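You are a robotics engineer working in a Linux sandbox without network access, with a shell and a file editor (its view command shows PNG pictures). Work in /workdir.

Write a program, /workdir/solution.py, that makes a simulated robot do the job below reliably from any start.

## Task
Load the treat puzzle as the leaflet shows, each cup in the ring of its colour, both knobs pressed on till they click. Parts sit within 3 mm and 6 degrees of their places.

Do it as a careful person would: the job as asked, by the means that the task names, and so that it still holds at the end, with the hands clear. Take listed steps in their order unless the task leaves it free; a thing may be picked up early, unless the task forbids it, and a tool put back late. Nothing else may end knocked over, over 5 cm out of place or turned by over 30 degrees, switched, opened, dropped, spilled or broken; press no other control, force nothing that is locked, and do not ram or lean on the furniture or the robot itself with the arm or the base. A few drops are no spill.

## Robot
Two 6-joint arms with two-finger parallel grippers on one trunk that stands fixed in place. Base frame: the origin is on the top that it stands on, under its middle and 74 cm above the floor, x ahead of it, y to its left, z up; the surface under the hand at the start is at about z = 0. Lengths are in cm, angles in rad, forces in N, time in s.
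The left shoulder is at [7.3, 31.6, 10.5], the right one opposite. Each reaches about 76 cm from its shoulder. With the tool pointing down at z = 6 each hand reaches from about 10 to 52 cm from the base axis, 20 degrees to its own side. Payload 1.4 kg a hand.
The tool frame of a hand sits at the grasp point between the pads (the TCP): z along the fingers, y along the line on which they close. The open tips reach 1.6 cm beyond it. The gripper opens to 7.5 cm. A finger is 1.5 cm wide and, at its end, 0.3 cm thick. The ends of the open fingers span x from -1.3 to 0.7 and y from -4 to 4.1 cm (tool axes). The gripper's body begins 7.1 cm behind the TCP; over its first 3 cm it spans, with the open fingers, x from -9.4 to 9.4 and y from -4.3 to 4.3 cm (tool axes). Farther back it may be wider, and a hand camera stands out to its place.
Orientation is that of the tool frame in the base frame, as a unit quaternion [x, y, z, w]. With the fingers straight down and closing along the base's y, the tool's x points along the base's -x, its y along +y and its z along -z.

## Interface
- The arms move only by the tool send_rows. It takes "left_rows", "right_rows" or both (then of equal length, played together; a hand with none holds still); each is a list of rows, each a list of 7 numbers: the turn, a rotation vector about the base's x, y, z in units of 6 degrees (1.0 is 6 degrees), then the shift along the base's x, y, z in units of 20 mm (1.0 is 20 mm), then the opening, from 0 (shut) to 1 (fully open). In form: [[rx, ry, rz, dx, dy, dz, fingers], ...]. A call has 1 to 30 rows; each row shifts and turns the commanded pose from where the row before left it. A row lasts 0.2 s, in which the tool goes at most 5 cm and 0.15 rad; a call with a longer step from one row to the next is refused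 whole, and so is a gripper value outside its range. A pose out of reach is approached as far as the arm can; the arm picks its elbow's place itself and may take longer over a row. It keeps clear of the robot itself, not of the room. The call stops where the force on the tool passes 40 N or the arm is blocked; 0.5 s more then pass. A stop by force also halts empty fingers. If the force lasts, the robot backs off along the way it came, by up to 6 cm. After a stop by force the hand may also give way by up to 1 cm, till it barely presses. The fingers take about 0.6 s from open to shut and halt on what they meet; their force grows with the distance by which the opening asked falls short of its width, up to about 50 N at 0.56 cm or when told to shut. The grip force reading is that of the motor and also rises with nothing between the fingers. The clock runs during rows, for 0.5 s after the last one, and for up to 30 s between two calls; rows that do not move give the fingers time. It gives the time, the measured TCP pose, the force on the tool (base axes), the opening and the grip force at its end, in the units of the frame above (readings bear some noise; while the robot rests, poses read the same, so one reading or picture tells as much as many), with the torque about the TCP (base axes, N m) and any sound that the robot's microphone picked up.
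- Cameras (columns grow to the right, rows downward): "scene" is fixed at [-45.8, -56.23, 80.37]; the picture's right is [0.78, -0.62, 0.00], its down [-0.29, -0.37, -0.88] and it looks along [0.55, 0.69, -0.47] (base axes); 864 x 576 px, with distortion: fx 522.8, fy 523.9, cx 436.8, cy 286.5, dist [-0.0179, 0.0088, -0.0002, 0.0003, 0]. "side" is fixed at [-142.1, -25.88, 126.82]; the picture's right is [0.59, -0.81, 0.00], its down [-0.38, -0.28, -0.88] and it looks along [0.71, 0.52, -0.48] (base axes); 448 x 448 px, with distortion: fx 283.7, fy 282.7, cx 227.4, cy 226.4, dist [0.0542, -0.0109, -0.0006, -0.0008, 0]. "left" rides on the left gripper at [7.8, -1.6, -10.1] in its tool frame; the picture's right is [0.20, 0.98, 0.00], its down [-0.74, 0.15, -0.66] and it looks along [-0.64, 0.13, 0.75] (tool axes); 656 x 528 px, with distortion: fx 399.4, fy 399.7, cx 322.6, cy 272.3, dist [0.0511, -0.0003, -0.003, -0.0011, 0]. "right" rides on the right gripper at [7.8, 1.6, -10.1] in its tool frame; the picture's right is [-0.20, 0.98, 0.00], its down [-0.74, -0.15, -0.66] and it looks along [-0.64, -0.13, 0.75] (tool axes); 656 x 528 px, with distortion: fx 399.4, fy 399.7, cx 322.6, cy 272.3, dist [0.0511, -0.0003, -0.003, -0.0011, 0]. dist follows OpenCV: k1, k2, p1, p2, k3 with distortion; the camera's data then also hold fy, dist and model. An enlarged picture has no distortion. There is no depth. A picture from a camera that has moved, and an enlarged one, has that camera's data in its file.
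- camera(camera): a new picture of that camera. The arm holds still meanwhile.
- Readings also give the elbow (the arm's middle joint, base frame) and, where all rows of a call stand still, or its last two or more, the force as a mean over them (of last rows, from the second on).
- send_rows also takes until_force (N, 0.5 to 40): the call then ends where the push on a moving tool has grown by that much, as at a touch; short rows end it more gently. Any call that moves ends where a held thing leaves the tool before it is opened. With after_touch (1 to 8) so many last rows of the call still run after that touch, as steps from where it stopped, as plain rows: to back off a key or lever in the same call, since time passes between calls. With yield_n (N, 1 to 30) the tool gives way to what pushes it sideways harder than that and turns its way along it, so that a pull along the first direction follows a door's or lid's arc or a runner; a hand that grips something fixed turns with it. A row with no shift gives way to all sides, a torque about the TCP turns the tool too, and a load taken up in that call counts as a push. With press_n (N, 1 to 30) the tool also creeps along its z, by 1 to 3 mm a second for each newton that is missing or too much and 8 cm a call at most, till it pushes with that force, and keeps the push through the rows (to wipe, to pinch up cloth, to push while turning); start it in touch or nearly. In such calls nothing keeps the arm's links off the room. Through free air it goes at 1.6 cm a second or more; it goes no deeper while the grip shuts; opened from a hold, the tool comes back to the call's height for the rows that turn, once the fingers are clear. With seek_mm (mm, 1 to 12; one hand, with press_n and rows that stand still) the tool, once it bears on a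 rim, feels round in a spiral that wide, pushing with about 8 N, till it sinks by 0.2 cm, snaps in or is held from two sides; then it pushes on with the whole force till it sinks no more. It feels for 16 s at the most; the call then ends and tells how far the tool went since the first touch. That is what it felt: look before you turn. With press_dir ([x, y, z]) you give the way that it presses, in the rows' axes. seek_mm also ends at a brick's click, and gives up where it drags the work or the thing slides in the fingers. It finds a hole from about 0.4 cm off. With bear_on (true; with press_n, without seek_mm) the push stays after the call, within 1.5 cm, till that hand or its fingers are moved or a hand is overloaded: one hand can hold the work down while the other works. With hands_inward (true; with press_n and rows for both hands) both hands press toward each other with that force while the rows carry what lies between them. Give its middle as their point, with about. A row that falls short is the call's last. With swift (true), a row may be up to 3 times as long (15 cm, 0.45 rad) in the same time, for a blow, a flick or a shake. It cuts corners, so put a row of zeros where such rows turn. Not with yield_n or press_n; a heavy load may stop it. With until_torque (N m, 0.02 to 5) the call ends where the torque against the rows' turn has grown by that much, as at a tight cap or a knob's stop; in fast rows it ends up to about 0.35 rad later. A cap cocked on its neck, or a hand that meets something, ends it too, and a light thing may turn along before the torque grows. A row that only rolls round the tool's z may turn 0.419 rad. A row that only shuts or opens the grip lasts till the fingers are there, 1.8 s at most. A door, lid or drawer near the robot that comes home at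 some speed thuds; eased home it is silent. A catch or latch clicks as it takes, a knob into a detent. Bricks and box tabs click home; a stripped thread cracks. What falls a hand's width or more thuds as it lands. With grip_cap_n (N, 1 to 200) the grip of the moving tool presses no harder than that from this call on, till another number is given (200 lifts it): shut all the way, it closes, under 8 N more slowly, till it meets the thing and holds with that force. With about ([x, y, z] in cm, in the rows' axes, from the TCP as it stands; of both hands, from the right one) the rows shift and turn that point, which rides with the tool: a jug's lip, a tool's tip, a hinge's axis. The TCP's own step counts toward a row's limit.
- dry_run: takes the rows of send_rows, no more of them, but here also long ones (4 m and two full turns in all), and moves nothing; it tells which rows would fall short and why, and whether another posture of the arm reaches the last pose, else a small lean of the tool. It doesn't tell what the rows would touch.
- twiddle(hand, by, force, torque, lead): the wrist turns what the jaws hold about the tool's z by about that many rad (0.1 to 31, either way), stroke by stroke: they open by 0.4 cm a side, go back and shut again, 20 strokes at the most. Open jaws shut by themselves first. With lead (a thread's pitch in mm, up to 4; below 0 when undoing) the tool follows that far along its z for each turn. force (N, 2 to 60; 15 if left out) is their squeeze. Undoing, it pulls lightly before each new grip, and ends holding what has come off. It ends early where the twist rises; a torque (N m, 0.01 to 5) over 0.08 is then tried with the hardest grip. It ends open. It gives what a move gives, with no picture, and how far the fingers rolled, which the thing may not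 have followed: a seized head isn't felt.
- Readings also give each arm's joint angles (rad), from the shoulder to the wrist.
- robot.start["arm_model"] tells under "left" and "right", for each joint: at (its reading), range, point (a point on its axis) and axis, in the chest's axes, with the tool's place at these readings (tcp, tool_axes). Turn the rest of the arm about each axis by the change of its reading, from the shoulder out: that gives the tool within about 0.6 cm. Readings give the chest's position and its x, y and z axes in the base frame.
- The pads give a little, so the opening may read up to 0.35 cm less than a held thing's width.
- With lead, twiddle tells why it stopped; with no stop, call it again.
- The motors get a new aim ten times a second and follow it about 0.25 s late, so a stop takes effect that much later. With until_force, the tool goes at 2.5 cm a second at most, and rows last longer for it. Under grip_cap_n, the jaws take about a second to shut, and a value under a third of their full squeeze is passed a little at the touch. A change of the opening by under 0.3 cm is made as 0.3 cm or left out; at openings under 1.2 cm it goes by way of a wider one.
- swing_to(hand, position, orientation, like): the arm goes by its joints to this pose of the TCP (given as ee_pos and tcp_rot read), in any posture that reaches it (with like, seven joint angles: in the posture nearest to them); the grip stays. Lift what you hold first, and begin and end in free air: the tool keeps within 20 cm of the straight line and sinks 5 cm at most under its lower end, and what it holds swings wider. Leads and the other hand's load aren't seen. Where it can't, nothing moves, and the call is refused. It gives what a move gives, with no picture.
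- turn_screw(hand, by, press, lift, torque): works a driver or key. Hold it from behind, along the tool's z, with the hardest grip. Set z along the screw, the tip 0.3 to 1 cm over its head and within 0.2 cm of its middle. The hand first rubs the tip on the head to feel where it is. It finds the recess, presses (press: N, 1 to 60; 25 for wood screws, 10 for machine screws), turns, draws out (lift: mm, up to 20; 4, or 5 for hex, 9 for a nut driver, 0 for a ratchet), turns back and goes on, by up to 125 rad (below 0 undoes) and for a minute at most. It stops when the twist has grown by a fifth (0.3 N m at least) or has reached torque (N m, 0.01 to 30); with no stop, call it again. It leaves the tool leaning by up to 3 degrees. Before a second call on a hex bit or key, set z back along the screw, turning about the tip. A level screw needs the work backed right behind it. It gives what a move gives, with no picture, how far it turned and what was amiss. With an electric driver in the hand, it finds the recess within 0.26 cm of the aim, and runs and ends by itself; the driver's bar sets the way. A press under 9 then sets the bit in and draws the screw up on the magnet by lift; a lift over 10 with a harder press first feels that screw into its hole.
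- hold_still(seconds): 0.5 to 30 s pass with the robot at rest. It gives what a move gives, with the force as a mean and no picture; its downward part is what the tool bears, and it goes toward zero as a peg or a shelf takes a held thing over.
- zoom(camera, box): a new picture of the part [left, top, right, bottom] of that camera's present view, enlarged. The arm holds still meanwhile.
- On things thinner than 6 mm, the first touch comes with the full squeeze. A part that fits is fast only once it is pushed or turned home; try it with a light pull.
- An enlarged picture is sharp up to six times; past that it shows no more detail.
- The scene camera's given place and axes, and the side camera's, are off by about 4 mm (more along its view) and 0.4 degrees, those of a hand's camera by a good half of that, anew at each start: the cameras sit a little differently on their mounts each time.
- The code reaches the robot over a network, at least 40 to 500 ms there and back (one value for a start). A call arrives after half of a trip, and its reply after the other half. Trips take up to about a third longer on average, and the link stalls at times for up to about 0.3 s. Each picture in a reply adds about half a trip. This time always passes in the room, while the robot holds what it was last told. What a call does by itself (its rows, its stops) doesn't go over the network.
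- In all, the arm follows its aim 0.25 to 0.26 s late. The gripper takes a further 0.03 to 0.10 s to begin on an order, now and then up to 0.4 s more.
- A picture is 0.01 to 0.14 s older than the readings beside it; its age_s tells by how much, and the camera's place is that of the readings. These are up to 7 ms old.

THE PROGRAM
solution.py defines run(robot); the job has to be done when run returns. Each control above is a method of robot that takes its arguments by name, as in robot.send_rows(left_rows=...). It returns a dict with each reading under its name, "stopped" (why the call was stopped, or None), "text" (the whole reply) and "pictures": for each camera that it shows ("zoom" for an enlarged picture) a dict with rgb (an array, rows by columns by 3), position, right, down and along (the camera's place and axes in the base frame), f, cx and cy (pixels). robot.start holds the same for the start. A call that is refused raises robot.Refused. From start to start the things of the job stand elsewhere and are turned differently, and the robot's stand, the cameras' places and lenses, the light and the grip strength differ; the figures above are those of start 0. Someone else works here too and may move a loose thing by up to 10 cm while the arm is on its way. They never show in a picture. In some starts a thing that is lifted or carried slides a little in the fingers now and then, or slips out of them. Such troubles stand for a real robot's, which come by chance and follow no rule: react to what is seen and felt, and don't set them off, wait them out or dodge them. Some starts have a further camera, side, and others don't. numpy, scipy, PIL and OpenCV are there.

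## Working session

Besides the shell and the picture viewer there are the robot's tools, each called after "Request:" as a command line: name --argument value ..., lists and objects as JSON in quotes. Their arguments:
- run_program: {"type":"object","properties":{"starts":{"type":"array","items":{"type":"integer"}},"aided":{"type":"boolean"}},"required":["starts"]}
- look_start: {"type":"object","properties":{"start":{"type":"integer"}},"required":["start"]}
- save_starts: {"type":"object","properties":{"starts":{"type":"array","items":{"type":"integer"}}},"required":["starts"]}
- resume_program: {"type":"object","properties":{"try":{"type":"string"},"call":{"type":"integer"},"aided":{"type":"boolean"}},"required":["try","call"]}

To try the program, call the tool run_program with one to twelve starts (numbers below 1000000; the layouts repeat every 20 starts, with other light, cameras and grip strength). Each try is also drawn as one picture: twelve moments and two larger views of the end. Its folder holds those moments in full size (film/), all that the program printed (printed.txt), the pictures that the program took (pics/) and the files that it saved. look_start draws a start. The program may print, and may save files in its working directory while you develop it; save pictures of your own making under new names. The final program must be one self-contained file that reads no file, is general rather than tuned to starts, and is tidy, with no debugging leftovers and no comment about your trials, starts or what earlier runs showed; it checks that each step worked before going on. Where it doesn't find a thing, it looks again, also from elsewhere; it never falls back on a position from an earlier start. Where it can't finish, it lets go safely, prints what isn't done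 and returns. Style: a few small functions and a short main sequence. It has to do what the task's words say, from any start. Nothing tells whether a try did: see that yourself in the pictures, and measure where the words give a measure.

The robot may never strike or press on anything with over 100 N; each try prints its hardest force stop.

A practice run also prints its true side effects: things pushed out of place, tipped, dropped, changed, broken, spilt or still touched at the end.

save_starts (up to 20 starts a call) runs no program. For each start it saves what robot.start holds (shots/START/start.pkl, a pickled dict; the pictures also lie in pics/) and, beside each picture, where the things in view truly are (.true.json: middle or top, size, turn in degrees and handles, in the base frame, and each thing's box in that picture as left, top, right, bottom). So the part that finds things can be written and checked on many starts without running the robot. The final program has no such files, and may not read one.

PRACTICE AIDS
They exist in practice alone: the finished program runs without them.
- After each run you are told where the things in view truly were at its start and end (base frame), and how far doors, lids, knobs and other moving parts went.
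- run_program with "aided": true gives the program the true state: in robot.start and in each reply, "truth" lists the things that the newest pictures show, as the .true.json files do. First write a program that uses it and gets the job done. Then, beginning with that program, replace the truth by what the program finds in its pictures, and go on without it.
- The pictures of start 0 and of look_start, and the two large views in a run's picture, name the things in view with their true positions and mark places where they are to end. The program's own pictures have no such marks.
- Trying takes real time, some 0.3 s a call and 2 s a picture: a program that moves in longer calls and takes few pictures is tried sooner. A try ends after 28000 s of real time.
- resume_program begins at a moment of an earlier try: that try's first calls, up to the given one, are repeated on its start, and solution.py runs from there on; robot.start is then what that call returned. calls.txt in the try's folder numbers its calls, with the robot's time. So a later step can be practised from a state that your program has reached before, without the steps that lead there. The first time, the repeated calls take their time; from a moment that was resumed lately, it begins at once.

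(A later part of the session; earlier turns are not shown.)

View /tmp/a.png

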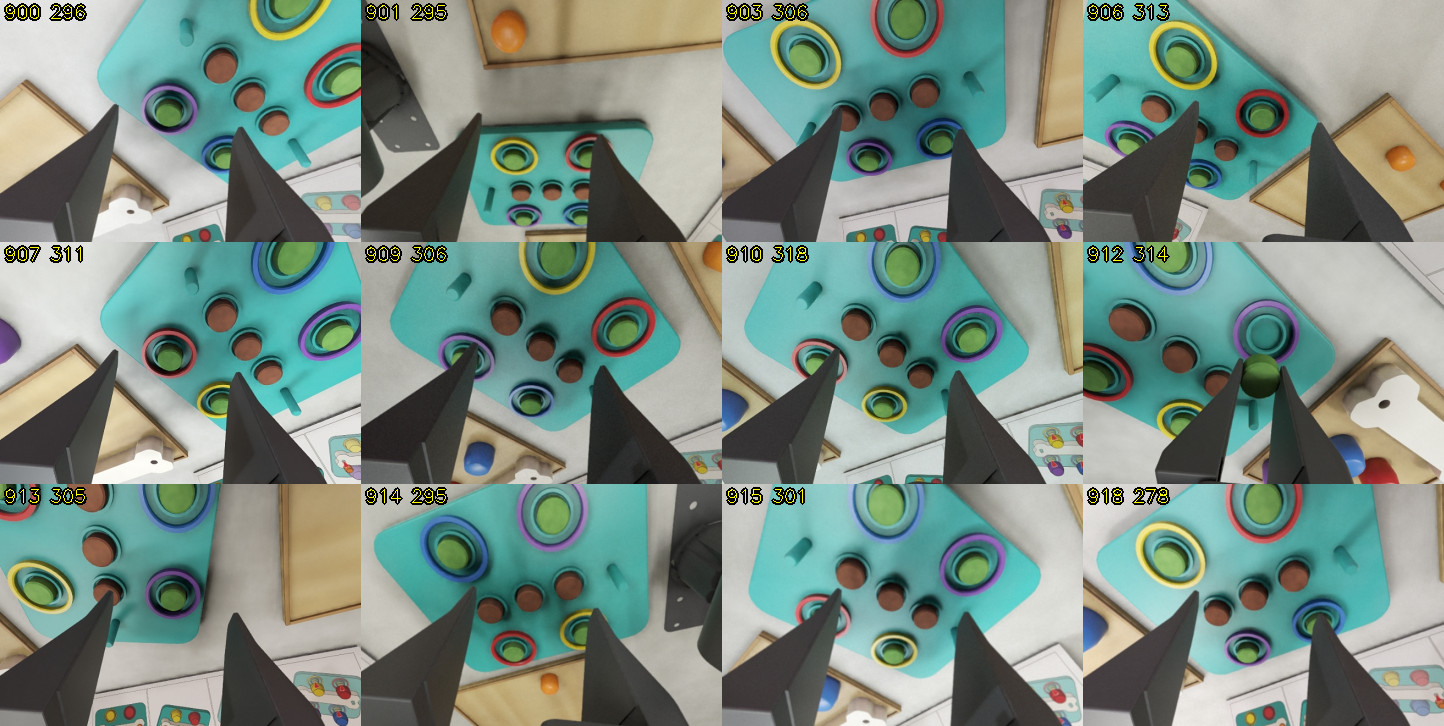

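View /tmp/e.png

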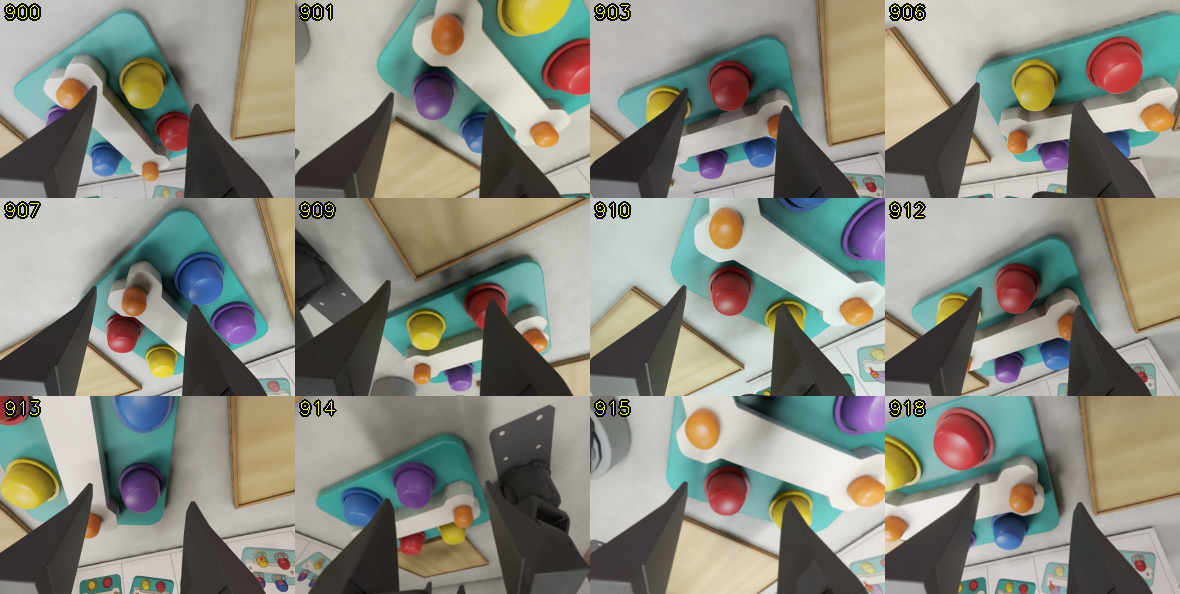

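View /workdir/runs/045_start915/film.png

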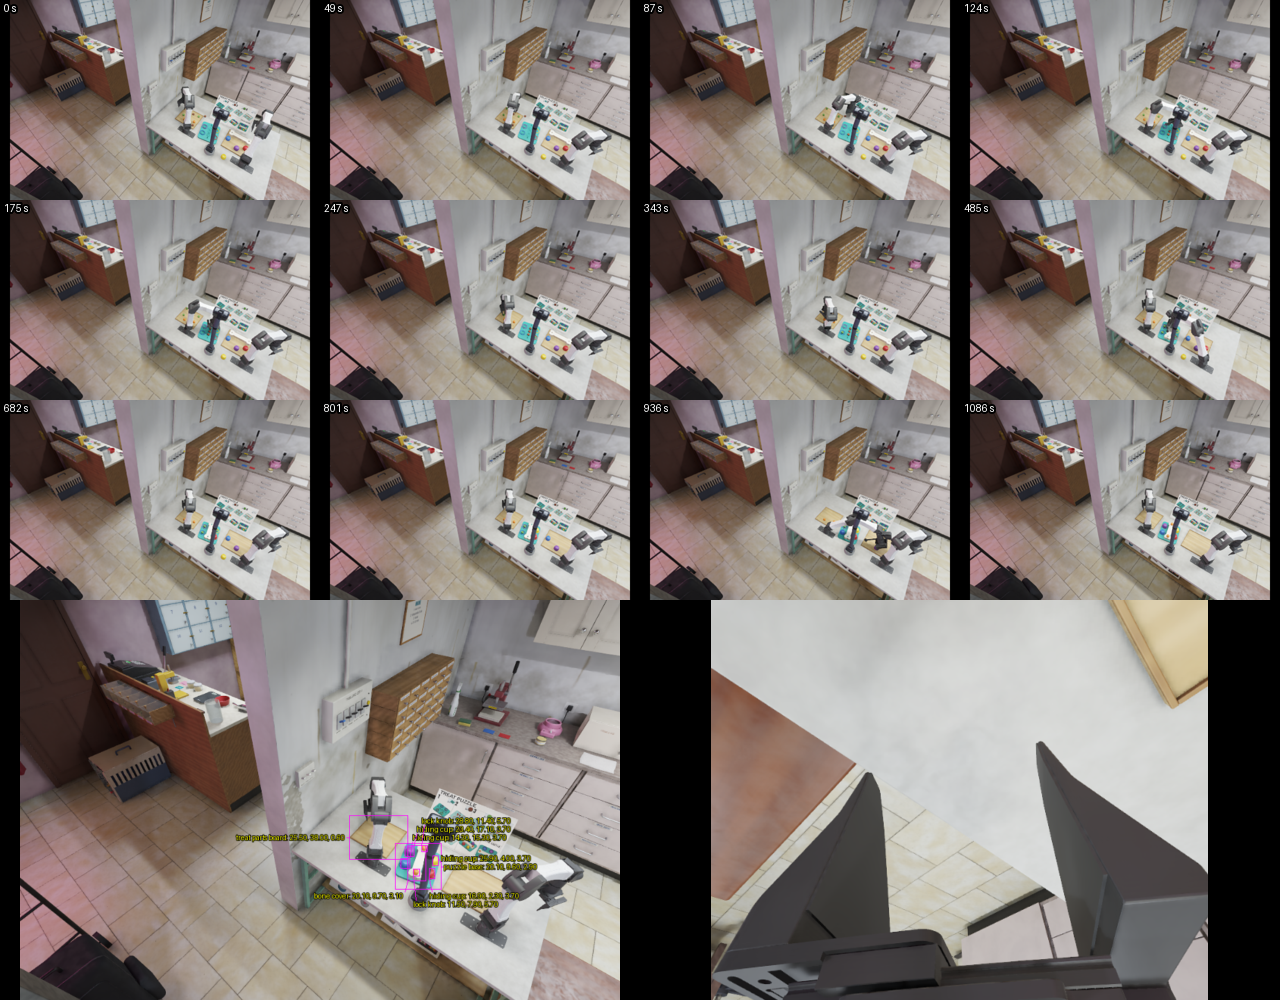

